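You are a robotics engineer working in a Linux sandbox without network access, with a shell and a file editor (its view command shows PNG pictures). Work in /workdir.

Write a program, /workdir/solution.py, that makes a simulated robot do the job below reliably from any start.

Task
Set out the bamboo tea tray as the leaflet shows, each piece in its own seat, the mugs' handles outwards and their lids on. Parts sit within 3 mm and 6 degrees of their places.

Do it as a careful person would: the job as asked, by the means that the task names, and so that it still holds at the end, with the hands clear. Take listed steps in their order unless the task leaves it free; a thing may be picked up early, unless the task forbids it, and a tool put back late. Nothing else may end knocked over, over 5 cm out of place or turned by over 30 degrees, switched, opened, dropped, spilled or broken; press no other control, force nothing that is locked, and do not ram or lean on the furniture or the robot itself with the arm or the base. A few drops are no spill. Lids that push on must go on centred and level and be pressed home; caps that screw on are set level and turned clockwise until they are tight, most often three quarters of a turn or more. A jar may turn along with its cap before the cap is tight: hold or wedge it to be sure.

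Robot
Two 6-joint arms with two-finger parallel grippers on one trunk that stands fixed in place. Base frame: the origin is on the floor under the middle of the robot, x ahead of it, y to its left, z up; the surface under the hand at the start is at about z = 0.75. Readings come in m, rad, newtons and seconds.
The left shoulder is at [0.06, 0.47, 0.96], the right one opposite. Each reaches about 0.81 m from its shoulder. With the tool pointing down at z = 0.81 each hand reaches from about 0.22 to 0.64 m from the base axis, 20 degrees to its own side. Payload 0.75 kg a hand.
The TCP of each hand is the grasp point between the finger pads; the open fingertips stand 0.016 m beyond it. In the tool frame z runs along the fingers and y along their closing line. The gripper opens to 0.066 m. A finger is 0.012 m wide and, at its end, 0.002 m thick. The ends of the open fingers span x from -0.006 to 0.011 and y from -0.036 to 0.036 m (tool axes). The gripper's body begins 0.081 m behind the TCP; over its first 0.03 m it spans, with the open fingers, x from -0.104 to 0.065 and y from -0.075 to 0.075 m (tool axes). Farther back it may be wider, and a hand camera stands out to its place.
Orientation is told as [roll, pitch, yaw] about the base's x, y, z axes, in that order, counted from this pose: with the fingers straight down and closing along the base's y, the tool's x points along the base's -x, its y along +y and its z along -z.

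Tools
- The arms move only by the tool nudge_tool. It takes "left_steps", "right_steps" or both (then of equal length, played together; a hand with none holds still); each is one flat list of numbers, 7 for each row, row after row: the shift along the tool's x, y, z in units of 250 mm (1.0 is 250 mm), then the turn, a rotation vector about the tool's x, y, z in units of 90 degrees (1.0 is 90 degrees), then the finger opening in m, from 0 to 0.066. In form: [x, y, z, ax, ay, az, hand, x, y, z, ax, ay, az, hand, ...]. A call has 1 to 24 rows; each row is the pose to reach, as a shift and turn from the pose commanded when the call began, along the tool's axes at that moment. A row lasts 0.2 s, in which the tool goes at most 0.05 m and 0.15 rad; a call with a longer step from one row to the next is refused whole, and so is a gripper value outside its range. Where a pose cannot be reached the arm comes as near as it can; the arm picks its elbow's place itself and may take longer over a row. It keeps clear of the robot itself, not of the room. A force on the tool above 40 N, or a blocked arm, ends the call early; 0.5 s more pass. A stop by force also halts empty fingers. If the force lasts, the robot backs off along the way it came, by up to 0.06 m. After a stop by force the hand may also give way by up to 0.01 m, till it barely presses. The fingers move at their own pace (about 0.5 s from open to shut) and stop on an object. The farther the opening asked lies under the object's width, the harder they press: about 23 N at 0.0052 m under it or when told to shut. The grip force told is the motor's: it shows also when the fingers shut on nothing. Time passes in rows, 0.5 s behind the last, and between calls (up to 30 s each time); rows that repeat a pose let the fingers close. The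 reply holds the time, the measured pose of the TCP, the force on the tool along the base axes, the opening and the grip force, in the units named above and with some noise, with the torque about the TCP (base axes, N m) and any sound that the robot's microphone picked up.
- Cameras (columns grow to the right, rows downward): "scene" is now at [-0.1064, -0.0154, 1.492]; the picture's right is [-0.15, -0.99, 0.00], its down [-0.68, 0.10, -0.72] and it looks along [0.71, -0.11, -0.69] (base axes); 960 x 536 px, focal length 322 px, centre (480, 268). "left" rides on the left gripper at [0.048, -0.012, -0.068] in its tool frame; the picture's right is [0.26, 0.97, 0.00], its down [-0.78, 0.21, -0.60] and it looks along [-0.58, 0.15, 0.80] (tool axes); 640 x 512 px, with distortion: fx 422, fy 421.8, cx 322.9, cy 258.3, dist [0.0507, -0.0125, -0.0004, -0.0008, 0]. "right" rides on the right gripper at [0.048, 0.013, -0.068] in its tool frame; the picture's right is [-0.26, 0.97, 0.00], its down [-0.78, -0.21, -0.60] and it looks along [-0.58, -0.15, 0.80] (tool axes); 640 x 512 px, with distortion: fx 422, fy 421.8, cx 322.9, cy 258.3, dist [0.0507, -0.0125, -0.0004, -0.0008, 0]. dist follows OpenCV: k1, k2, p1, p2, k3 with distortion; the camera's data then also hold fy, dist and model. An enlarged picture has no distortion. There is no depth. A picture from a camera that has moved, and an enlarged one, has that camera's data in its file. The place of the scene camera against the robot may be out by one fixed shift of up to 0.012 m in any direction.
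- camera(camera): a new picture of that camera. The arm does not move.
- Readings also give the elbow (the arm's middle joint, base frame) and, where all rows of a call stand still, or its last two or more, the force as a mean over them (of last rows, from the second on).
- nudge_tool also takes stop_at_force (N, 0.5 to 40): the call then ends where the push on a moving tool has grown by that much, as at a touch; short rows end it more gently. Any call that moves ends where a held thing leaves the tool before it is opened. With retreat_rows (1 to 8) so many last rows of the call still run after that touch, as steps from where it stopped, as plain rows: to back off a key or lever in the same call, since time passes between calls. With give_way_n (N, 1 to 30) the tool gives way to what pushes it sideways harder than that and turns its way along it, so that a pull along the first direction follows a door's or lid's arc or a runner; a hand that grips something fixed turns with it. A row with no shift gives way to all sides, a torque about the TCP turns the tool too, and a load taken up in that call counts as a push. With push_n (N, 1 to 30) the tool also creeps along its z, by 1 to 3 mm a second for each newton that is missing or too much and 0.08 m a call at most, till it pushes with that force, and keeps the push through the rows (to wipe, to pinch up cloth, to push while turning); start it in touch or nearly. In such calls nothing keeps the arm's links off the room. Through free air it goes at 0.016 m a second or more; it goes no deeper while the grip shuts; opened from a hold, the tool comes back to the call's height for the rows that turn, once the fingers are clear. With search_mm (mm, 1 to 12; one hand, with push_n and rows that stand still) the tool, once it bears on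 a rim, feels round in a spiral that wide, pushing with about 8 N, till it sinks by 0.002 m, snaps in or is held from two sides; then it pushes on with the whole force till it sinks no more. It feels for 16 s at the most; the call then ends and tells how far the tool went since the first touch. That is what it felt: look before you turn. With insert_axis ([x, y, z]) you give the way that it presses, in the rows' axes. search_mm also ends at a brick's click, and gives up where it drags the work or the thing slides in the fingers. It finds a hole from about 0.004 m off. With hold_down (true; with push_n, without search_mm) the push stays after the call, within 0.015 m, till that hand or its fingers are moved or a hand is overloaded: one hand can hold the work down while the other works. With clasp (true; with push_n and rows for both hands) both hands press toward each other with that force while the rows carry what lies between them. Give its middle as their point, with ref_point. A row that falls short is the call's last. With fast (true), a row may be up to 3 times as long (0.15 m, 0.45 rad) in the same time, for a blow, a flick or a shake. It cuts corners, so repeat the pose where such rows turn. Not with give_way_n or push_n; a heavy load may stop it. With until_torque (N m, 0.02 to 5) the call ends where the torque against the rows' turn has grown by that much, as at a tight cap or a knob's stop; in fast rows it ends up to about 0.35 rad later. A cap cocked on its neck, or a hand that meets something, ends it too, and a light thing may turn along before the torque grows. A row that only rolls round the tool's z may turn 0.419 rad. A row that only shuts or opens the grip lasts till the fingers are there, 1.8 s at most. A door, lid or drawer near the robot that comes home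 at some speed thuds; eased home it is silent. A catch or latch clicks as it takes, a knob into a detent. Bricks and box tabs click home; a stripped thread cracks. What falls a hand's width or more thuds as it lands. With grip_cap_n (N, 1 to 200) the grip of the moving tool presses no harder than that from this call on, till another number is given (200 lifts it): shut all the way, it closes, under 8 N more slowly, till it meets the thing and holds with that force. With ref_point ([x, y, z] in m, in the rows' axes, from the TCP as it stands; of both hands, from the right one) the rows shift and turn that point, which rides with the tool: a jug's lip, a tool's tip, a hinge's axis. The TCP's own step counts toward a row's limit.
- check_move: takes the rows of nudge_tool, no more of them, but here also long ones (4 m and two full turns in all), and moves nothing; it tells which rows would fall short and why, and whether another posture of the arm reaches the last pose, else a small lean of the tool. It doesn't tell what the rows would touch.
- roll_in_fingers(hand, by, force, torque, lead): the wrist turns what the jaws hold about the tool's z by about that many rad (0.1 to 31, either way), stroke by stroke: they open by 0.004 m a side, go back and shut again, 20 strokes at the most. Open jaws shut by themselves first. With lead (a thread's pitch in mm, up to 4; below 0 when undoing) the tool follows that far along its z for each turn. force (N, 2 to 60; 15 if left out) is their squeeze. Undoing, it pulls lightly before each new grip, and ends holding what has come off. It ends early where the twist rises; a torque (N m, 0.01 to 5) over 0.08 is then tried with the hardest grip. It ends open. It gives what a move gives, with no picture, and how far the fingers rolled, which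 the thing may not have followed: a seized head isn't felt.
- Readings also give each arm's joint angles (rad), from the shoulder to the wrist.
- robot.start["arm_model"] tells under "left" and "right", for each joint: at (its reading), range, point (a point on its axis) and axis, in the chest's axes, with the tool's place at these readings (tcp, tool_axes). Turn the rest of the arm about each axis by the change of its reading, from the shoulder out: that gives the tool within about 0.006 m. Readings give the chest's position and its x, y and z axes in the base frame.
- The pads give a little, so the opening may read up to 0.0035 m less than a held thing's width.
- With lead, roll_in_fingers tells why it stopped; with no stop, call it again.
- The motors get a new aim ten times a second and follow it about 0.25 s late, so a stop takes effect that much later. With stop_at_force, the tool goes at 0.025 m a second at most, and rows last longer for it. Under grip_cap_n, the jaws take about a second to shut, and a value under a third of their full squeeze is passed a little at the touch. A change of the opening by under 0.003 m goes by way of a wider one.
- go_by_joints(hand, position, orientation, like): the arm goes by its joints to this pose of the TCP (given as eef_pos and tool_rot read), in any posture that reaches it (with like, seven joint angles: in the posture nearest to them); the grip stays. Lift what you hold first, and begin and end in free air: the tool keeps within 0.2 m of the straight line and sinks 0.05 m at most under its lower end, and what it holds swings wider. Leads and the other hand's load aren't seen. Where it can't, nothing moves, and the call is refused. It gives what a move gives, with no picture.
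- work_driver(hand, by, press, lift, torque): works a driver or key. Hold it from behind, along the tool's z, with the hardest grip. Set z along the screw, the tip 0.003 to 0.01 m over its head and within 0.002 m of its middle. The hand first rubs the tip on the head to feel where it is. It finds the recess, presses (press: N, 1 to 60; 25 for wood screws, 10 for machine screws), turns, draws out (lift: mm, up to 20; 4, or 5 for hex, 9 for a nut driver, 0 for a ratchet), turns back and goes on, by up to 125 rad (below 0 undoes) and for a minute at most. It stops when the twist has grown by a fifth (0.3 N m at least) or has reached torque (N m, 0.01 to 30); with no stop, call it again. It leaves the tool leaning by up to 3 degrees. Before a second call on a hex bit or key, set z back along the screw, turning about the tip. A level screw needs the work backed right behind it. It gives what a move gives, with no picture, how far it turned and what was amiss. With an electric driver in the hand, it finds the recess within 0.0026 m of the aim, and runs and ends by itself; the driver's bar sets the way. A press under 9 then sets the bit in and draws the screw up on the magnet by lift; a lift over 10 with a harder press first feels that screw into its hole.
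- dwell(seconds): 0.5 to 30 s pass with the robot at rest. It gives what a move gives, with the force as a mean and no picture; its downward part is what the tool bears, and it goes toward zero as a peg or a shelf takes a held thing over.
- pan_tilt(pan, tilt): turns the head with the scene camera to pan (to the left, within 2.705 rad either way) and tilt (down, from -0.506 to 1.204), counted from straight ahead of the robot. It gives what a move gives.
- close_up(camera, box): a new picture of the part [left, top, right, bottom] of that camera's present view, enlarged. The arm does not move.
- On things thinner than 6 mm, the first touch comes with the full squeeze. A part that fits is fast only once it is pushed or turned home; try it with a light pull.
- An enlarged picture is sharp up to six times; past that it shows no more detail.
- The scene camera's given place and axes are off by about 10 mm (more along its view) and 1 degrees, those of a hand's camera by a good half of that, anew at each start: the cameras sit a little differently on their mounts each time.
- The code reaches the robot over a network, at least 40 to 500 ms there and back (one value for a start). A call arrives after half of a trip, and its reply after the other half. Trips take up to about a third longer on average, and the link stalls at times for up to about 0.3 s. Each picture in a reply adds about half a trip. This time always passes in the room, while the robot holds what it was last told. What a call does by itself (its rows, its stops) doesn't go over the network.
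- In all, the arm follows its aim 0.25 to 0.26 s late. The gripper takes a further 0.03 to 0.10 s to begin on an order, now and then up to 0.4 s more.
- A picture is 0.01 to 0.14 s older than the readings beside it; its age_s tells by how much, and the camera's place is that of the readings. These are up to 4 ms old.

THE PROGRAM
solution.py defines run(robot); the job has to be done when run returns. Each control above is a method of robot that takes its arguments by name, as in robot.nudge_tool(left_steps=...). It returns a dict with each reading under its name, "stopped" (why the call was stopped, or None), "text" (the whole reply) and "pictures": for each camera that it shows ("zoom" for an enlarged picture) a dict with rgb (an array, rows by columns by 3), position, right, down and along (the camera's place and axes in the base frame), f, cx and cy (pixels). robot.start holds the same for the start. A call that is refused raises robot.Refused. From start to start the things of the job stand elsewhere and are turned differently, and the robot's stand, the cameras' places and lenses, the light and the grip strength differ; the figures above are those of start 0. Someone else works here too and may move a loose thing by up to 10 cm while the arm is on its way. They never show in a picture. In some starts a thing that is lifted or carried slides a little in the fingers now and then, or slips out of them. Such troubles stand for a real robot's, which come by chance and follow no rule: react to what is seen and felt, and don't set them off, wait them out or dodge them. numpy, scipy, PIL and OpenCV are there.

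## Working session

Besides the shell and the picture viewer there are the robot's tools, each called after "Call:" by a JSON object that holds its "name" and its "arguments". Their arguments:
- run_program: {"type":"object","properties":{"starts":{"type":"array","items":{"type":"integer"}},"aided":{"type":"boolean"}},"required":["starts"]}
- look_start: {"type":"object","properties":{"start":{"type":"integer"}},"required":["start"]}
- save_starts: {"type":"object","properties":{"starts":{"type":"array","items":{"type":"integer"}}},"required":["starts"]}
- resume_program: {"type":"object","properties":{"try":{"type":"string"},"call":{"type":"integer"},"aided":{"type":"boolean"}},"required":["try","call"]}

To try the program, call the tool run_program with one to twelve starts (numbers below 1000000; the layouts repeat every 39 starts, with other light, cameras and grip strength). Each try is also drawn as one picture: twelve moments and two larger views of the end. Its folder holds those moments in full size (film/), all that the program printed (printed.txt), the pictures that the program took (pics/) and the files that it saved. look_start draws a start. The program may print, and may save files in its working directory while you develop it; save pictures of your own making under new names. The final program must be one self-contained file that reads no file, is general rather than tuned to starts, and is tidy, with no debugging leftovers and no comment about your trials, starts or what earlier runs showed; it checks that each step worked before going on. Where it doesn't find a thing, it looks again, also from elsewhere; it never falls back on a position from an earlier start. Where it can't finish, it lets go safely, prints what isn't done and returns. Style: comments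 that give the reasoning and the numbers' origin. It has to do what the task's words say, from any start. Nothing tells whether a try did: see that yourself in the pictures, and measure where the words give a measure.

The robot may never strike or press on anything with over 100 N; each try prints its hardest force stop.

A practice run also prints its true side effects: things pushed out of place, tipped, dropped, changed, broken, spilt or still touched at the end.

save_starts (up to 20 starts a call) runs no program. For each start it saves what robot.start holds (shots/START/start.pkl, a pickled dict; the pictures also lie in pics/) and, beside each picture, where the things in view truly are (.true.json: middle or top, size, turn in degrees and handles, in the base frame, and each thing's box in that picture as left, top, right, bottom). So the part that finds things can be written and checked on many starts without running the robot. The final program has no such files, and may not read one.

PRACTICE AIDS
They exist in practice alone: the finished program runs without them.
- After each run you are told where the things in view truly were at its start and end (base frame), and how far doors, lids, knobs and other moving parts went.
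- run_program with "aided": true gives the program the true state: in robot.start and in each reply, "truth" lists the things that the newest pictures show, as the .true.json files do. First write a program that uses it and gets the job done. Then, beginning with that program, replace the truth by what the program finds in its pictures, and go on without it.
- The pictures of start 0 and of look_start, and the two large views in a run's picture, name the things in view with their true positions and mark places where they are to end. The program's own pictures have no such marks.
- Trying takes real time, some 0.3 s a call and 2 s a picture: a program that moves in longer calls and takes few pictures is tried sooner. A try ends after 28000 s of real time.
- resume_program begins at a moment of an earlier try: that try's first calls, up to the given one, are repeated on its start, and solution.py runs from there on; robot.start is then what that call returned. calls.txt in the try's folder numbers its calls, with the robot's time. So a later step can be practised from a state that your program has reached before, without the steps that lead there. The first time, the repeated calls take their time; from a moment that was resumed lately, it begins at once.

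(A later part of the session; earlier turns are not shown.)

```bash
cd /workdir && cat src/h_scene.py src/l_eyes.py
```

```text
# --------------------------------------------------------------------------
# The scene: all things, kept up to date from the pictures.
# --------------------------------------------------------------------------

PIECES = (["red carton", "yellow carton", "green carton", "mug", "mug", "organiser"]
          + ["infuser"] * 2 + ["lid"] * 2 + ["spoon"] * 2 + ["milk"] * 2
          + ["sugar stick"] * 2 + ["coffee stick"] * 2 + ["divider"] * 2)  # the plainest to see first
# The counter's working area, in m about where the tray first lies.
COUNTER_LOW, COUNTER_HIGH = np.array([-0.24, -0.66]), np.array([0.27, 0.64])
BASE_PLATE = (0.2, 0.84)  # the front and the top of the plate that carries the arms
CONFIRMED = 0.5  # support of a true fit is 0.6 to 1; that of a chance fit stays under 0.45
SURE = 0.75  # the merit of nine in ten true finds is higher; that of a look-alike stays lower


def fingers_alone(views):
    """A view that shows black what is dark in all of several views, and the rest like the counter."""
    light = np.max([view.soft.sum(axis=2) for view in views], axis=0)
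    bright = cv2.threshold(np.uint8(np.clip(35 * np.log(light + 1), 0, 255)), 0, 1, cv2.THRESH_OTSU)[1]
    labels = cv2.connectedComponents(bright)[1]
    ground = np.uint8(labels == np.bincount(labels[bright > 0]).argmax())
    # Along the outline the grey levels are kept, which place it to a part of a pixel.
    darkest, lightest = cv2.erode(light, np.ones((7, 7))), widened(light, 3)
    rim = widened(ground, 2) > cv2.erode(ground, np.ones((5, 5)))
    share = np.where(rim, (light - darkest) / (lightest - darkest + 1), ground)
    view = copy.copy(views[-1])
    view.soft = np.float32(BLACK + share[..., None] * np.subtract(COUNTER, BLACK))
    return view


def print_contrasts(view, piece, bodies):
    """How ragged a picture is across a piece's print, and where that would be were it upended."""
    lines = np.array([piece.kind.inked, piece.kind.inked * [1, 1, -1] + 2 * piece.mesh.middle])
    points = apply(piece.pose, lines)
    pixels, depths = view.pixels(points), view.local(points)[..., 2]
    flat = pixels.reshape(-1, 2)
    shown = Sight(view, bodies, flat).cast(flat)[0].reshape(depths.shape) > depths - 1 * MM
    facing = unit(lines[0].mean(axis=1) * [1, 1, 0]) @ unit(apply(inv(piece.pose), view.pose[:3, 3]))
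    sharp = np.linalg.norm(np.diff(pixels, axis=2), axis=-1).min(axis=(0, 2)) > 1.5
    usable = (shown & view.inside(pixels)).all(axis=(0, 2)) & (facing > 0.5) & sharp
    if usable.sum() < 3:
        return 0.0, 0.0
    steps = [np.abs(np.diff(log_colour(view.sample(half[usable])).mean(axis=2))) for half in pixels]
    return tuple(np.median(half, axis=1).mean() for half in steps)  # a shadow's edge is a single step


class Scene:
    def __init__(self):
        self.belief = Belief()
        self.camera = Frame(self.belief)
        self.boards = [Thing(self.belief, KINDS[name]) for name in ("tray", "left mat", "right mat")]
        self.tray, self.right_mat = self.boards[0], self.boards[2]
        self.pieces = [Thing(self.belief, KINDS[name]) for name in PIECES]
        self.arms = []
        self.home = None  # where the tray was first seen
        self.clutter = self.suspected = self.open_ground = None  # by the terrain's cells; see chart

    def things(self):
        return [thing for thing in self.boards + self.pieces if thing.known]

    def bodies(self, but=None):
        return ([thing for thing in self.things() if thing is not but]
                + [body for arm in self.arms for body in arm.veils()])

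    def on_counter(self, points):
        if self.home is None:
            return np.all(np.abs(points[..., :2] - [0.55, 0]) < [0.45, 0.8], axis=-1)
        local = points[..., :2] - self.home[:2]
        return np.all((local > COUNTER_LOW) & (local < COUNTER_HIGH), axis=-1)

    def brink(self, points):
        """A cost for setting things down within 0.1 m of the counter's front edge, where they may fall off."""
        return np.clip(1 - (points[..., 0] - self.home[0] - COUNTER_LOW[0]) / 0.1, 0, 1)

    def ground(self, points):
        """The height of the counter or board under each point; pockets count as filled."""
        height = np.full(len(points), TABLE_Z)
        for board in self.boards:
            if board.known:
                local = apply(inv(board.pose), points)
                for _, middle, half in board.kind.solids:
                    over = np.all(np.abs(local - middle)[:, :2] < half[:2], axis=1)
                    height[over] = np.maximum(height[over], TABLE_Z + middle[2] + half[2])
        return height

    def gap(self, kind, pose):
        """How far a thing could sink before it met the counter or a board."""
        points = apply(pose, kind.skin)
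        return (points[:, 2] - (TABLE_Z if kind.is_board else self.ground(points))).min()

    def has_room(self, kind, pose):
        """Whether a thing could be there: on the counter, and not inside another of its class."""
        points = apply(pose, kind.skin)
        if kind.is_board:
            side = {"tray": 0, "left mat": 1, "right mat": -1}[kind.name]
            return side == 0 or side * (pose[1, 3] - self.home[1]) > 0.2
        gaps = [distances(other.kind.solids, apply(inv(other.pose), points))
                for other in self.pieces if other.known]
        return self.on_counter(pose[:3, 3]) and all(gap.min() > -6 * MM and np.mean(gap < 2 * MM) < 0.25
                                                    for gap in gaps)

    def take(self, view, thing, fit):
        # Model and lens errors are about 0.15 mm.  The distance follows from the size in the
        # picture, which blur and model may put out by twice that.
        sight = apply(inv(fit.pose), view.pose[:3, 3]) - thing.mesh.middle
        floor = thing.slack(0.15 * MM / thing.mesh.radius, 0.15 * MM)
        floor[3:, 3:] += np.outer(sight, sight) * (0.3 * MM / thing.mesh.radius) ** 2
        self.belief.absorb(view.camera, thing, fit, floor)
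        thing.misses = 0

    def follow(self, view, thing):
        """Checks a thing against a picture and refines the estimate; None if it is out of sight."""
        others = self.bodies(but=thing)
        doubt = self.belief.doubt(view.camera, thing)
        fit = Fit(view, thing.mesh, thing.pose, doubt + thing.nudge(0.4), others)
        if fit.count < Fit.FEWEST:
            return None
        push = thing.nudge(1.5 if thing.lodged and thing.name != "mug" else 4.0)
        if fit.presence < 0.7:  # it may have been pushed, or have slid in the fingers
            second = Fit(view, thing.mesh, thing.pose, doubt + push, others)
            if second.presence > fit.presence + 0.12 and second.score() > 1.2 * fit.score():
                fit = second
        thing.fit = fit
        if fit.presence < CONFIRMED:
            thing.misses += fit.count > 0.3 * fit.total and fit.presence < 0.4
            return False
        blur = doubt + thing.nudge(0.2)
        surprise = fit.offset @ fit.info @ np.linalg.solve(np.eye(6) + blur @ fit.info, fit.offset)
        if surprise > 20:
            thing.loosen(0.6 * push)
        self.take(view, thing, fit)
        if thing.name == "mug":
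            self.read_handle(view, thing, others)
        elif thing.kind.inked is not None and not thing.oriented and not thing.lodged:
            self.read_print(view, thing, others)
        return True

    @staticmethod
    def read_print(view, piece, others):
        """Tells top from foot.  The print's contrast is 0.07 or more, a plain face's under 0.035."""
        contrasts = print_contrasts(view, piece, [piece] + others)
        piece.oriented = max(contrasts) > 2.5 * min(contrasts) + 0.03
        if piece.oriented and contrasts[1] > contrasts[0]:
            piece.put(piece.pose @ piece.kind.upended, piece.nudge(1.0), piece.parent, view.camera)

    def read_handle(self, view, mug, others):
        """Tells which way a mug's handle points; its round body fits a picture at any turn."""
        if view.focal * 10 * MM < 8 * view.local(mug.middle)[2]:  # the handle is under 8 pixels thick
            return
        others = others + [Body(CUP, mug.pose)]
        prior = spreads(np.array([0.3, 0.3, 6]) * DEG, 0.4 * MM, 45 * MM * Z)
        own = Fit(view, HANDLE, mug.pose, prior, others)
        if mug.oriented and (own.count < 0.25 * own.total or own.presence > 0.55):
            best = own
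        else:
            best = max([own] + [Fit(view, HANDLE, mug.pose @ twin, prior, others) for twin in mug.kind.twins],
                       key=Fit.score)
        if best.presence > 0.62 and best.count > max(0.25 * best.total, 35):
            turned_by = turn_vector((inv(mug.pose) @ best.pose)[:3, :3])[2]
            if abs(turned_by) > 3 * DEG:
                mug.local = mug.local @ pose_of(turn(turned_by * Z))
                mug.loosen(spreads(2 * DEG * Z, 0) + mug.nudge(0.5))
            mug.oriented = True

    def refind(self, view, piece):
        """Tries other poses of a loose piece on a close picture; tells whether it is there at all."""
        kind, piece.known = piece.kind, False
        search, fits = Search(view, self), []
        own = search.tried(kind, piece.pose, spreads(2 * DEG, 1 * MM, piece.mesh.middle))
        unsure = own.presence < 0.6 or piece.toppled or max(piece.merit, own.merit) < SURE
        for stage in range(3 * unsure):
            if max((fit.merit for fit in fits), default=0) < kind.usual - 0.05:
                fits += self.candidates([search], kind, 1, stage, piece.middle)
        best = max(fits, key=Fit.evidence, default=own)
        axis = np.outer([0, 2 * kind.mesh.middle[2]], Z)  # a mug's turn about it is left to read_handle
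        spun = kind.twins and np.abs(apply(best.pose, axis) - apply(own.pose, axis)).max() < 6 * MM
        if best.merit > 0.6 and best.presence > own.presence + 0.05 and not (spun and piece.oriented):
            own, merit = best, piece.merit
            self.enter(view, piece, best)
            piece.merit = merit
        piece.merit, piece.known = max(piece.merit, own.merit), own.presence > CONFIRMED
        return piece.known

    def weigh_ends(self, view, piece):
        """By how much a picture favours a piece's pose over the same end for end, along its own z."""
        prior, others = piece.slack(7 * DEG, 3 * MM), self.bodies(but=piece)
        own, upended = (Fit(view, piece.mesh, pose, prior, others)
                        for pose in (piece.pose, piece.pose @ piece.kind.upended))
        return (own.score() - upended.score()) * piece.pose[:3, 2], upended.pose

    def refind_held(self, view, piece):
        """Tries a held piece swivelled and slid in the fingers; tells whether it was found."""
        tool, others = piece.parent.pose, self.bodies(but=piece)
        fits = [Fit(view, piece.mesh, shifted(turned_about(piece.pose, apply(tool, PAD), angle * tool[:3, 1]),
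                                              -slide * Z), piece.nudge(4.0), others)
                for angle in np.arange(-60, 61, 12) * DEG for slide in (0, 8 * MM)]
        best = max(fits, key=lambda fit: fit.score() - (turn_angle(fit.pose, piece.pose) > 70 * DEG))
        found = best.support > 0.6 and best.presence > 0.72  # of so many tries, one may pass 0.6 by chance
        if found:
            piece.put(best.pose, piece.nudge(3.0), piece.parent)
            self.follow(view, piece)
        return found

    def follow_fingers(self, views, arm):
        """The empty fingers, alike in several of a hand's pictures, tell how its camera sits."""
        view, fingers = fingers_alone(views), arm.fingers()
        doubt = self.belief.doubt(view.camera, arm.linkage) + spreads(0.003, 2 * MM)
        # From a wrong distance only one finger would be matched, so several are tried.
        fit = max((Fit(view, fingers.mesh, shifted(fingers.pose, depth * MM * view.pose[:3, 2]), doubt, [])
                   for depth in (-10, 0, 10)), key=lambda fit: fit.support)
        if fit.support > 0.45:
            self.belief.absorb(view.camera, arm.linkage, fit, spreads(0.004, 0.3 * MM))
        return fit.support > 0.45

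    def observe(self, view):
        """Follows all that a picture shows, from the largest down, which steadies the camera."""
        def size(thing):
            pixels = view.pixels(apply(thing.pose, thing.kind.skin))
            depth = view.local(thing.middle)[2]
            share = view.inside(pixels).mean()
            return share * thing.mesh.radius / max(depth, 0.05) if depth > 0 else 0.0

        sizes = {thing: size(thing) for thing in self.things()}
        return {thing: self.follow(view, thing) for thing in sorted(sizes, key=lambda t: -sizes[t])
                if sizes[thing] * view.focal > 7}

    def enter(self, view, thing, fit):
        """Takes a newly found thing into the estimate."""
        if thing.kind.is_board:  # it lies flat on the counter, which tells the camera's height and tilt
            yaw = np.arctan2(fit.pose[1, 0], fit.pose[0, 0])
            pose = pose_of(turn(yaw * Z), np.append(fit.pose[:2, 3], TABLE_Z))
            thing.put(pose, spreads([5e-4, 5e-4, 0.3], [0.3, 0.3, 0.1 * MM]))
        else:
            thing.put(fit.pose, thing.slack(10 * DEG, 4 * MM), beside=view.camera)
            thing.oriented, thing.toppled = self.is_held_fast(thing), fit.pose[2, 2] < 0.8
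        thing.merit, fit.pull = fit.merit, np.zeros(6)
        self.take(view, thing, fit)

    def holders(self, kind):
        """The places on the right mat that keep sticks and dividers upright."""
        places = RACK_HOLES if "stick" in kind.name else DIVIDER_SLOTS if kind.name == "divider" else []
        return [self.right_mat.pose @ pose_of(pos=np.array([x, y, MAT_TOP]) * MM)
                for x, y in places if self.right_mat.known]

    def is_held_fast(self, piece):
        return piece.parent is not None or any(np.linalg.norm(place[:3, 3] - piece.pose[:3, 3]) < 5 * MM
                                               for place in self.holders(piece.kind))

    def chart(self, view):
        """Charts from a wide picture how high other things may stand, and where the counter is bare.

        Nothing can stand higher on a spot than the picture shows something foreign above it.
        Where a known thing hides the spot itself, such a height is only suspected.
        """
        known = widened(silhouette(view, self.bodies()), 3) > 0
        around = (widened(silhouette(view, [self.tray]), 45) > 0) & ~known
        light, hue = brightness_and_hue(log_colour(cv2.GaussianBlur(view.soft, (0, 0), 0.7)))
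        light, hue = light - np.median(light[around]), hue - np.median(hue[around], axis=0)
        rough = np.hypot(*(cv2.Sobel(light, cv2.CV_32F, k, 1 - k) / 8 for k in (0, 1)))
        foreign = ((np.abs(light + 0.1) > 0.5) | (np.linalg.norm(hue, axis=2) > 0.13)
                   | (rough > 0.045)) & ~known
        foreign = cv2.morphologyEx(foreign.astype(np.uint8), cv2.MORPH_CLOSE, np.ones((7, 7)))
        # Bare counter runs on to the tray; a patch of its colour inside an outline does not.
        labels = cv2.connectedComponents(1 - foreign, connectivity=4)[1]
        foreign = labels != np.bincount(labels[around & (foreign == 0)]).argmax()
        shown = np.where(known, 0, np.where(foreign, 1, -1)).astype(np.float32)
        step = 3
        grid = np.moveaxis(np.indices(np.array(Terrain.SHAPE) // step), 0, -1) * step + 1
        grid = Terrain.CORNER + Terrain.CELL * grid
        rises = np.arange(0, 0.3, 6 * MM)
        columns = np.array([cv2.remap(shown, view.pixels(np.dstack(
            [grid, np.full(grid.shape[:2], TABLE_Z + rise)])).astype(np.float32), None, cv2.INTER_NEAREST)
            for rise in rises])
        standing = np.array([np.cumsum(gaps, axis=0) < 2 for gaps in (columns <= 0, columns < 0)])
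        heights = TABLE_Z + np.max(rises[:, None, None] * (standing & (columns > 0)), axis=1)
        heights[:, grid[..., 0] < self.home[0] + COUNTER_LOW[0] + 0.03] = TABLE_Z
        heights[:, grid[..., 0] < BASE_PLATE[0]] = BASE_PLATE[1]
        bare = cv2.erode(((columns[0] <= 0) & self.on_counter(grid)).astype(np.uint8), np.ones((5, 5)))
        self.clutter, self.suspected, self.open_ground = (
            np.kron(cells, np.ones((step, step), cells.dtype)) for cells in (*np.float32(heights), bare > 0))
        for thing, cells in itertools.product(self.things(), (self.clutter, self.suspected)):
            # Where a known thing stands, nothing else does.
            corners = (apply(thing.pose, thing.mesh.points)[:, :2] - Terrain.CORNER) / Terrain.CELL
            outline = cv2.convexHull(np.round(corners[:, ::-1]).astype(np.int32))
            cv2.fillConvexPoly(cells, outline, TABLE_Z)
            cv2.polylines(cells, [outline], True, TABLE_Z, 13)

    def search(self, views, wanted, weakest=0.52):
        """Looks for things that are not known, taking plain cases first so that they hide less."""
        searches = [Search(view, self) for view in views]
        doubtful = {thing.kind: [] for thing in wanted}

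        def accept(kind, fit, least):
            missing = [thing for thing in wanted if thing.kind is kind and not thing.known]
            # A piece that was lost from a hand is near by; what resembles it far off is something else.
            likely = [thing for thing in missing if fit.merit >= SURE or not thing.handled
                      or np.linalg.norm((thing.pose - fit.pose)[:2, 3]) < 0.3]
            if likely and fit.merit > max(least, weakest) and self.has_room(kind, fit.pose):
                self.enter(fit.view, likely[0], fit)
                for search in searches:
                    search.cover(likely[:1])
            return all(thing.known for thing in missing)

        for stage in (0, 0, 1, 2):
            for kind in doubtful:
                count = sum(thing.kind is kind and not thing.known for thing in wanted)
                for fit in self.candidates(searches, kind, count, stage):
                    doubtful[kind].append(fit)
                    if accept(kind, fit, kind.usual - 0.1):
                        break
            for kind, fits in doubtful.items() if stage else ():
                for fit in sorted(fits, key=Fit.evidence, reverse=True):
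                    accept(kind, fit, kind.usual - 0.2 if stage == 1 else 0)

    def candidates(self, searches, kind, count, stage, near=None):
        """Fits of a kind of thing, from the most promising spots on; only those near a point, if given."""
        def wanted(place):
            return near is None or np.linalg.norm(place - near) < 45 * MM + kind.mesh.radius

        if not count:
            return
        for pose in self.holders(kind) if stage == 0 else ():
            if near is None or np.linalg.norm((pose[:3, 3] - near)[:2]) < 20 * MM:
                yield max((search.tried(kind, pose, spreads(2 * DEG, 1 * MM)) for search in searches),
                          key=lambda fit: fit.merit)
        spots = [(promise, pixel, search) for search in searches
                 for promise, pixel in search.spots(kind, count + 3)]
        tried = []
        for _, pixel, search in sorted(spots, key=lambda spot: -spot[0]):
            place = search.view.on_level(pixel, TABLE_Z + kind.mesh.middle[2])
            if (len(tried) < count + 3 and search.free[int(pixel[1]), int(pixel[0])] and wanted(place)
                    and all(np.linalg.norm(place - other) > kind.girth / 3 for other in tried)):
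                tried.append(place)
                yield from filter(None, [search.best(kind, pixel, stage)])


# --------------------------------------------------------------------------
# Looking with the scene camera.
# --------------------------------------------------------------------------

# Focal lengths in pixels of enlarged scene pictures; the last is the sharpest there is.
WHOLE, TILE, FINE = 700, 1200, 1900


class Eyes:
    """Takes pictures and keeps the scene up to date."""

    def __init__(self, robot, scene):
        self.robot, self.scene, self.wide = robot, scene, None

    def open(self):
        """Points the head at the counter, where it then stays, and finds the tray."""
        scene = self.scene
        for pan, tilt in ((0, 0.85), (0.25, 0.75), (-0.25, 0.75)):
            self.robot.pan_tilt(pan=pan, tilt=tilt)
            picture = self.robot.camera(camera="scene")["pictures"]["scene"]
            scene.camera.put(told_pose(picture), spreads(1.2 * DEG, [8 * MM, 8 * MM, 12 * MM]))
            self.wide, scene.home = View(picture, scene.camera), None
            for _, pixel in list(Search(self.wide, scene).spots(scene.tray.kind, 2)):
                scene.home = self.wide.on_level(pixel, TABLE_Z + TRAY_TOP * MM)
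                scene.search([self.zoom(scene.home, TILE)], [scene.tray])
                if scene.tray.known:
                    scene.home = scene.tray.pose[:3, 3].copy()
                    return
        raise Trouble("the tray was not found")

    def zoom(self, point, focal):
        box = self.wide.box_about(point, focal)
        return View(self.robot.close_up(camera="scene", box=box)["pictures"]["zoom"], self.scene.camera)

    def survey(self):
        """Checks all things against three pictures of the counter and looks for the missing.

        Seated pieces show too little from here to be given up; the hands look at those.
        """
        scene = self.scene
        views = [self.zoom(scene.home + [-0.02, y, 0.03], TILE) for y in (0, 0.38, -0.38)]
        for things in (scene.boards, scene.pieces):
            for view in views:
                scene.observe(view)
            for thing in things:
                plain = thing.misses == 0 and (thing.merit >= SURE or thing.kind.is_board)
                thing.known &= plain or thing.parent is not None
            missing = [thing for thing in things if not thing.known]
            if missing:
                scene.search(views, missing)
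            scene.tray.known = True
        if not any(arm.held for arm in scene.arms):  # else an arm hides part of the counter
            self.wide = View(self.robot.camera(camera="scene")["pictures"]["scene"], scene.camera)
            scene.chart(self.wide)

    def glance(self):
        """Tells from one picture whether the loose things that the arms leave in sight are in place."""
        view = self.zoom(self.scene.home + [-0.02, 0, 0.03], WHOLE)
        arms = widened(silhouette(view, [body for arm in self.scene.arms for body in arm.veils()]), 12)
        for thing in self.scene.things():
            hidden = view.sample(view.pixels(apply(thing.pose, thing.kind.skin))[None], arms).mean()
            if thing.parent is None and hidden < 0.2 and self.scene.follow(view, thing) is False:
                if thing.misses and not self.scene.follow(self.zoom(thing.middle, TILE), thing):
                    return False
        return True

    def check(self, arm, piece, closely=True, watcher=None):
        """Looks at a piece from a hand, from the other if it watches, and from the head.

        Tells whether it is as thought, or None if no camera has it in sight.
        """
        scene, foot = self.scene, piece.pose[:3, 3] + 10 * MM * Z
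        verdicts, views = [], []
        for camera in filter(None, (arm, watcher)):
            views.append(camera.view(None if camera is arm else foot))
            verdicts.append(scene.observe(views[-1]).get(piece))
        if closely or not any(verdicts):
            views.append(self.zoom(foot, FINE))
            verdicts.append(scene.observe(views[-1]).get(piece))
        if any(verdicts) or False not in verdicts:
            return any(verdicts) or None
        return arm.held is piece and any(scene.refind_held(view, piece) for view in views)
```

```bash
cd /workdir && cat src/m_moves.py src/i_arm.py
```

```text
# --------------------------------------------------------------------------
# Getting about with the arms, and looking with their cameras.
# --------------------------------------------------------------------------

# Out of the scene camera's sight of the counter, and clear of the wall beside it.
PARKED = {side: pose_of(FINGERS_DOWN, [0.24, 1.04 * SHOULDER[side][1], 1.13]) for side in SIDES}


def hoisted(arm, pose, height):
    """Joint readings from a pose straight up to a height, drawn in and tipped where the arm must."""
    rise, path = max(height - pose[2, 3], 0), []
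    for lift in np.linspace(0, rise, int(np.ceil(rise / 0.09)) + 1):
        wrist = pose[:3, 3] + lift * Z - WRIST_TO_TCP * pose[:3, 2] - SHOULDER[arm.side]
        # With the elbow straight, the joints' friction reads as a force that stops the move.
        span = ARM_SPAN - min(3 * MM + 0.2 * lift, 25 * MM)
        over = np.linalg.norm(wrist[:2]) - np.sqrt(span ** 2 - wrist[2] ** 2)
        inward = max(over, 0) * unit(wrist * [1, 1, 0])
        path.append(arm.linkage.readings_for(shifted(pose, lift * Z - inward))[0])
    return list(np.clip(np.unwrap(path, axis=0), *JOINT_RANGE))


class Moves:
    APART = 0.3  # in y, of an idle hand from the middle and from a working one; each spans 0.11 m

    def __init__(self, robot, scene, rng):
        self.robot, self.scene, self.rng = robot, scene, rng
        self.arms = {arm.side: arm for arm in scene.arms}

    def travel(self, arm, pose):
        """Goes up, across and down, as low as is safe, so that what slips does not fall far."""
        terrain = Terrain(self.scene, [arm.held])
        points = hand_points(arm.side, round(max(arm.opening, arm.width), 2))
        if arm.held:
            points = np.vstack([points, apply(inv(arm.pose) @ arm.held.pose, arm.held.kind.skin)])
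        tried = []
        for height in np.arange(0.8, 1.08, 0.02):
            up, down = (hoisted(arm, end, height) for end in (arm.pose, pose))
            across = np.linspace(up[-1], down[-1], int(np.abs(down[-1] - up[-1]).max() / 0.04) + 2)
            tools = np.array([arm.linkage.at(joints)[0] for joints in across])
            tried.append((terrain.headroom(tools, points)[:, 4].min(), up[1:] + down[::-1]))
            if tried[-1][0] > 15 * MM:
                break
        arm.move(max(tried, key=lambda entry: entry[0])[1], Arm.TRAVEL)
        if arm.held:
            arm.held.loosen(arm.held.nudge(0.4))

    @staticmethod
    def is_parked(arm):
        return np.linalg.norm(arm.miss(PARKED[arm.side])) < 0.06

    def park(self, arm):
        if not self.is_parked(arm):
            self.travel(arm, PARKED[arm.side])
            self.resync(arm)

    def make_way_for(self, arm, point):
        """Parks the other hand, unless it watches from its own side and far from a point."""
        other = self.arms[other_side(arm.side)]
        aside = np.sign(SHOULDER[other.side][1]) * (other.pose[1, 3] - np.array([0, point[1]]))
        if np.any(aside < self.APART):
            self.park(other)

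    def resync(self, arm):
        """Rows count from an aim that is never told; a move by joints makes it known again."""
        joints = joints_for(arm.side, PARKED[arm.side])[0]
        for lift in (0, 0.03, -0.03):
            with contextlib.suppress(self.robot.Refused):
                return arm.jump(joints - [0, lift, 0, 0, 0, 0])

    def aimed_at(self, arm, point, ranges):
        """Random tool poses that have a point at these distances beyond and between the fingertips."""
        bearing, lean, roll = self.rng.uniform([-np.pi, 0, -np.pi], [np.pi, 0.8, np.pi],
                                               (len(ranges), 3)).T
        tools = np.tile(np.eye(4), (len(ranges), 1, 1))
        tools[:, :3, :3] = about(2, bearing) @ about(1, lean) @ FINGERS_DOWN @ about(2, roll)
        sights = apply(arm.mount, np.outer(ranges, [0, -0.12, 1]))
        return shifted(tools, point - np.einsum("nij,nj->ni", tools[:, :3, :3], sights))

    def vantage(self, point, arms):
        """Takes an empty hand to where its camera has a point before it, and returns the view."""
        count, terrain, found = 600, Terrain(self.scene), []
        for arm in (arm for arm in arms if not arm.held):
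            tools = self.aimed_at(arm, point, np.full(count, 0.24))
            cost = effort(arm.side, tools) + self.rng.uniform(0, 0.7, count) + 0.5 * self.is_parked(arm)
            for index in np.argsort(cost)[:min(np.isfinite(cost).sum(), 40)]:
                if terrain.headroom(tools[index, None], hand_points(arm.side, WIDE_OPEN))[0, 4] > 30 * MM:
                    found.append((cost[index], arm, tools[index]))
                    break
        if not found:
            return None
        _, arm, tool = min(found, key=lambda entry: entry[0])
        self.park(self.arms[other_side(arm.side)])
        arm.opening = WIDE_OPEN
        self.travel(arm, tool)
        return arm.view()

    def post_watcher(self, worker, tool, points):
        """Takes the idle hand to where it sees some points while the worker's is at a tool pose.

        A hand's own fingers hide the foot of what they hold, and its arm hides it from the head.
        """
        arm, middle = self.arms[other_side(worker.side)], points.mean(axis=0)
        tools = self.aimed_at(arm, middle, self.rng.uniform(0.25, 0.8, 6000))
        aside = np.sign(SHOULDER[arm.side][1]) * (tools[:, 1, 3, None] - [0, middle[1]])
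        tools = tools[np.all(aside > self.APART + 0.02, axis=1) & (tools[:, 0, 3] > 0.25)]
        pixel = arm.wide.pixels(middle)
        if np.all(np.abs(pixel - arm.wide.centre - [0, -60]) < [60, 110]) and not self.is_parked(arm):
            tools = np.vstack([arm.pose[None], tools])
        eyes = spread_over(tools, arm.mount[None, :3, 3])[:, 0]
        cost = (0.5 * effort(arm.side, tools) + 2 * np.linalg.norm(eyes - middle, axis=1)
                + np.minimum(10 * np.linalg.norm(tools[:, :3, 3] - arm.pose[:3, 3], axis=1), 0.5))
        terrain, solids = Terrain(self.scene, [worker.held]), hand_solids(worker.side, worker.width)
        chosen = np.argsort(cost)[:min(np.isfinite(cost).sum(), 80)]
        room = terrain.headroom(tools[chosen], hand_points(arm.side, WIDE_OPEN))[:, 4]
        chosen = chosen[room > 30 * MM]
        for index in chosen:
            rays = points + np.arange(6, 260, 6)[:, None, None] * MM * unit(eyes[index] - points)
            barred = ((rays[..., 2] < terrain.levels[terrain.cells(rays), 0])
                      | (distances(solids, apply(inv(tool), rays.reshape(-1, 3))) < 0).reshape(len(rays), -1))
            cost[index] += 4 * barred.any(axis=0).mean()
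        if not len(chosen):
            return None
        best = tools[chosen[np.argmin(cost[chosen])]]
        if not np.array_equal(best, arm.pose):
            arm.opening = WIDE_OPEN
            self.travel(arm, best)
        return arm

    def calibrate(self, arm):
        """Learns how a hand and its camera truly lie, from the fingers and the boards in its view."""
        toward, views = np.sign(SHOULDER[arm.side][1]), []
        for x, y in ((-0.03, 0.06), (-0.05, 0.0), (0.02, 0.1), (0.0, 0.3), (-0.1, 0.33)):
            view = self.vantage(self.scene.home + [x, toward * y, 0.02], [arm])
            if view:
                views.append(view)
                self.scene.observe(view)
        if views:
            self.scene.follow_fingers(views, arm)

    def look_for(self, piece):
        """Whether any of a few looks from other sides finds a piece where it is thought to be."""
        views = (self.vantage(piece.middle, self.scene.arms) for _ in range(3))
        return any(view and self.scene.observe(view).get(piece) for view in views)

    def examine(self, piece):
        """Looks at a piece from close by; at a toppled one from three sides, to tell its top from its foot."""
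        upward = np.zeros(3)
        for look in range(3):
            view = piece.known and (piece.toppled or not look) and self.vantage(piece.middle, self.scene.arms)
            if view:
                self.scene.observe(view)
                if self.scene.refind(view, piece) and piece.toppled:
                    favoured, upended = self.scene.weigh_ends(view, piece)
                    upward += favoured
                    if upward @ piece.pose[:3, 2] < -0.04:  # like outlines score within 0.02 of each other
                        piece.put(upended, piece.slack(4 * DEG, 2 * MM), beside=view.camera)
                        piece.oriented = False
                        self.scene.follow(view, piece)
        piece.toppled = False

    def hunt(self, wanted):
        """Looks from close by at some pieces, and over the whole counter for those not surely found."""
        for piece in wanted:
            self.examine(piece)
        for x, y in itertools.product((0.08, -0.11), (0.3, 0.45, 0.15, 0, -0.15, -0.3, -0.45)):
            view = (any(not piece.known or piece.merit < SURE for piece in wanted)
                    and self.vantage(self.scene.home + [x, y, 0], self.scene.arms))
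            if view:
                self.scene.observe(view)
                doubtful = [piece for piece in wanted if piece.known and piece.merit < SURE]
                for piece in doubtful:
                    piece.known = False
                self.scene.search([view], [piece for piece in wanted if not piece.known],
                                  max([0.6] + [piece.merit for piece in doubtful]))
                for piece in doubtful:
                    piece.known = True
        for piece in wanted:  # nothing on the counter looks more like it
            if piece.toppled:
                self.examine(piece)
            piece.merit, piece.known = SURE, piece.known and piece.misses < 2


# --------------------------------------------------------------------------
# Moving an arm.  Paths are laid out in joint readings, and each joint is aimed
# beyond its goal by as much as weight and friction will hold it back.
# --------------------------------------------------------------------------

class Trouble(Exception):
    """A step did not go as planned; the scene has to be looked at anew."""


class Lag:
    """How far each joint comes to rest from its aim: a sag, less a band along the way it moved.

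    Both grow with the weight's torque.  The usual values (mrad, and mrad per N m) are from
    stepping each joint to and fro; they are refined after every move through free air.
    """

    USUAL = np.array([[0, 0, 2.5, 0], [1.1, 3.28, 8, 1.55], [-2, 2.4, 3, 1.8],
                      [0, 10, 3, 5], [-1, 9, 3.5, 5], [0, 20, 4.5, 0]]) * 1e-3
    SPREAD = 0.2 * np.abs(USUAL) + [1e-3, 0, 3e-4, 0]
    DRIFT = np.array([0.2, 0.7, 0.5, 0.3, 0.3, 0.3]) * 1e-3  # what the model misses, per 0.2 rad
    SCATTER = np.array([1.5, 2, 4.5, 3, 4, 4]) * 1e-3  # of the same move, made many times

    def __init__(self):
        self.values = self.USUAL.copy()
        self.cov = self.SPREAD[:, None] ** 2 * np.eye(4)

    @staticmethod
    def terms(torques, ways):
        return np.column_stack([np.ones(6), torques, -ways, -ways * np.abs(torques)])

    def at(self, torques, ways):
        return np.sum(self.terms(torques, ways) * self.values, axis=1)

    def learn(self, torques, ways, lag, travel):
        self.cov[:, [0, 2], [0, 2]] += self.DRIFT[:, None] ** 2 * min(travel / 0.2 + 0.1, 2)
        terms = self.terms(torques, ways) * np.abs(ways)[:, None]
        carried = np.einsum("jab,jb->ja", self.cov, terms)
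        gain = carried / (np.sum(carried * terms, axis=1) + self.SCATTER ** 2)[:, None]
        self.values += gain * np.clip(lag - self.at(torques, ways), -0.01, 0.01)[:, None]
        self.cov -= gain[:, :, None] * carried[:, None]


def read_joints(reading, side):
    """Joint angles from both readings, whose noise (0.6 mrad; 1 mrad and 0.3 mm) is independent."""
    joints = np.array(reading[side + "_joint angles"])[[0, 1, 3, 4, 5, 6]] * READING_SIGN[side]
    return blended(side, joints, read_pose(reading, side), np.repeat([1e-3, 0.3 * MM], 3))


def blended(side, joints, pose, noise):
    tool, axes, places = chain(side, joints)
    slopes = np.linalg.solve(twist_map(tool), joint_twists(axes, places)) / noise[:, None]
    miss = six_of(inv(tool) @ pose) / noise
    return joints + np.linalg.solve(slopes.T @ slopes + np.eye(6) / 6e-4 ** 2, slopes.T @ miss)


@functools.lru_cache(maxsize=8)
def finger_mesh(opening):
    return Mesh(both_fingers(finger_patches(), opening))


@functools.lru_cache(maxsize=8)
def finger_root_mesh(opening):
    """The roots are rounded along x, which shows this close to the lens."""
    (low_x, inner, low_z), (high_x, outer, high_z) = FINGER_ROOT
    outline = oblong((low_x + high_x) / 2, (low_z + high_z) / 2, high_x - low_x, high_z - low_z, 9.9)
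    return Mesh(both_fingers(lofted([np.insert(outline, 1, y, axis=1) for y in (outer, inner)], BLACK),
                             opening))


class Arm:
    # Joint changes that move the fingertips by under 0.2 mm are not worth the friction's scatter.
    DEADBAND = np.array([0.4, 0.6, 0.5, 1.2, 1.0, 2.0]) * 1e-3
    TRAVEL, APPROACH, CREEP = 30 * MM, 10 * MM, 2.5 * MM  # per row of 0.2 s

    def __init__(self, robot, belief, side):
        self.robot, self.side = robot, side
        self.linkage = Linkage(belief, side, read_joints(robot.start, side))
        self.mount = inv(chain(side, self.joints)[0]) @ told_pose(robot.start["pictures"][side])
        self.camera = Frame(belief)
        self.camera.put(self.pose @ self.mount, spreads(0.6 * DEG, [4 * MM, 4 * MM, 8 * MM]),
                        self.linkage)
        self.wide = View(robot.start["pictures"][side], self.camera)
        self.lag = Lag()
        self.aim = self.joints  # what the motors were last told, as joint angles
        self.opening = self.width = WIDE_OPEN  # as asked, and as read
        self.held, self.held_width = None, 0.0
        self.time = 0.0

    @property
    def joints(self):
        return self.linkage.joints

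    @property
    def pose(self):
        return self.linkage.pose

    def fingers(self):
        return Body(finger_mesh(round(max(self.width, 0), 4)), self.pose)

    def veils(self):
        """The arm's parts, as far as they hide things."""
        parts = [Body(HANDS[self.side], self.pose, True),
                 Body(finger_root_mesh(round(self.width, 3)), self.pose, True)]
        for start, end in zip(self.linkage.places[1:3], self.linkage.places[2:4]):
            parts.append(Body(LIMB, pose_of(upright_turn(unit(end - start)).T, start), True))
        return parts + [self.fingers()]

    def read(self, reply):
        self.linkage.note(read_joints(reply, self.side))
        self.width, self.time = reply[self.side + "_width"], reply["time"]

    def view(self, point=None):
        """A picture from the hand, enlarged to some 0.25 m about a point if one is given.

        Its told place is the arm's freshest and finest reading.
        """
        if point is None:
            picture = self.robot.camera(camera=self.side)["pictures"][self.side]
        else:
            focal = np.clip(self.wide.local(point)[2] * self.wide.size[0] / 0.25, 500, 1900)
            box = self.wide.box_about(point, focal)
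            picture = self.robot.close_up(camera=self.side, box=box)["pictures"]["zoom"]
        told = told_pose(picture) @ inv(self.mount)
        self.linkage.note(blended(self.side, self.joints, told, np.repeat([1e-4, 0.03 * MM], 3)))
        return View(picture, self.camera)

    def jump(self, joints):
        """Goes through free air by the robot's own path, after which the aim is exactly known."""
        pose = chain(self.side, joints)[0]
        angles = Rotation.from_matrix(pose[:3, :3] @ FINGERS_DOWN).as_euler("xyz")
        reply = self.robot.go_by_joints(
            hand=self.side, position=pose[:3, 3].tolist(), orientation=angles.tolist(),
            like=np.insert(joints * READING_SIGN[self.side], 2, 0).tolist())
        self.aim = joints
        self.read(reply)

    def play(self, aims):
        """Sends aims as rows, cut so that none passes the limits of 0.05 m and 0.15 rad."""
        poses, rows, aims = [chain(self.side, self.aim)[0]], [], list(np.clip(aims, *JOINT_RANGE))
        for start, end in zip([self.aim] + aims, aims):
            pose = chain(self.side, end)[0]
            parts = int(max(np.linalg.norm(pose[:3, 3] - poses[-1][:3, 3]) / 0.046,
                            turn_angle(pose, poses[-1]) / 0.135)) + 1
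            rows += list(np.linspace(start, end, parts + 1)[1:])
            poses.append(pose)
        while rows:
            back = inv(chain(self.side, self.aim)[0])
            steps = [six_of(back @ chain(self.side, row)[0]) for row in rows[:24]]
            steps = list(itertools.takewhile(lambda step: np.linalg.norm(step[:3]) < 1.5, steps))
            numbers = [float(number) for step in steps for number in
                       (*step[3:] / 0.25, *step[:3] / (np.pi / 2), self.opening)]
            try:
                reply = self.robot.nudge_tool(**{self.side + "_steps": numbers})
            except self.robot.Refused as refusal:
                raise Trouble(str(refusal)) from None
            self.aim, rows = rows[len(steps) - 1], rows[len(steps):]
            self.read(reply)
            # The hand trails by some 20 mm at most; a stop or a pose out of reach moves the aim itself.
            trail = six_of(inv(chain(self.side, self.aim)[0]) @ chain(self.side, self.joints)[0])
            if reply["stopped"] or np.linalg.norm(trail / np.repeat([0.2, 45 * MM], 3)) > 1:
                self.aim = self.joints
                raise Trouble(reply["stopped"] or f"the {self.side} arm did not follow")
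        if self.has_lost_it():
            raise Trouble(f"the {self.held.name} left the {self.side} hand")

    def has_lost_it(self):
        """A piece that swivels between the pads changes their width too, but not by so much."""
        return self.held and self.width < min(0.4 * self.held_width, self.held_width - 1 * MM)

    def aim_for(self, joints, ways):
        return joints - self.lag.at(weight_torques(*chain(self.side, joints), self.linkage.load), ways)

    def move(self, path, pace, free=True):
        """Passes through some joint readings, and comes to rest on the last.

        A joint that is left straining creeps on for seconds, so the last row takes the strain off.
        """
        points = [self.joints]
        for end in path:
            a, b = chain(self.side, points[-1])[0], chain(self.side, end)[0]
            parts = max(np.linalg.norm(b[:3, 3] - a[:3, 3]) / pace,
                        max(turn_angle(a, b), np.abs(end - points[-1]).max()) / (4 * pace))
            marks = np.linspace(0, 1, int(parts + 0.9) + 1)[1:]
            if pace > self.APPROACH and len(marks):  # ease out, lest the arm cut the corner
                marks = np.append(marks[:-1], 1 - np.array([0.35, 0.08, 0]) / len(marks))
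            points += [points[-1] + mark * (end - points[-1]) for mark in marks]
        points = np.array(points + [path[-1]])
        moving = np.ptp(points, axis=0) > self.DEADBAND
        ways, aims = np.zeros(6), []
        for start, end in zip(points, points[1:]):
            ways = np.where(np.abs(end - start) > 1e-5, np.sign(end - start), ways) * moving
            if not aims and pace <= self.APPROACH:
                aims.append(self.aim_for(start, ways))
            aims.append(self.aim_for(end, ways))
        self.play(aims + aims[-1:] + [self.aim_for(path[-1], np.zeros(6))])
        if free and np.array_equal(np.clip(aims[-1], *JOINT_RANGE), aims[-1]):
            self.lag.learn(self.linkage.torques, ways, self.joints - aims[-1],
                           np.ptp(points, axis=0).max())

    def glide(self, poses, pace, free=True):
        """Takes the hand along straight lines through some true poses."""
        path, last = [], self.pose
        for pose in poses:
            parts = int(np.linalg.norm(pose[:3, 3] - last[:3, 3]) / min(pace, 15 * MM)
                        + turn_angle(pose, last) / 0.1) + 1
            path += [self.linkage.readings_for(between(last, pose, (k + 1) / parts))[0]
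                     for k in range(parts)]
            last = pose
        self.move(path, pace, free)

    def miss(self, pose, point=PAD):
        """From where a point of the hand is to where it would be at a pose."""
        return apply(pose, point) - apply(self.pose, point)

    def settle(self, pose, within, point=PAD, rounds=4):
        """Corrects in small steps till a point of the hand is sideways close enough to its place."""
        for _ in range(rounds):
            miss = self.miss(pose, point)
            if np.linalg.norm(miss[:2]) > within or abs(miss[2]) > 1.3 * MM:
                self.glide([pose], self.APPROACH)

    def reach_in(self, near, pose):
        """Brings the open fingers about a thing, without pressing on if one lands on it."""
        self.settle(near, 1.2 * MM, rounds=2)
        self.glide([pose], 1.5 * self.CREEP, free=False)
        if np.linalg.norm(self.miss(pose)) > 6 * MM:
            raise Trouble(f"the {self.side} hand was held up")
        self.settle(pose, 1.2 * MM, rounds=2)

    def set_fingers(self, opening):
        self.opening = float(np.clip(opening, 0, WIDE_OPEN))
        self.play([self.aim] * 2)

    def let_go(self, opening):
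        self.held, self.linkage.load = None, 0.0
        self.set_fingers(opening)
```

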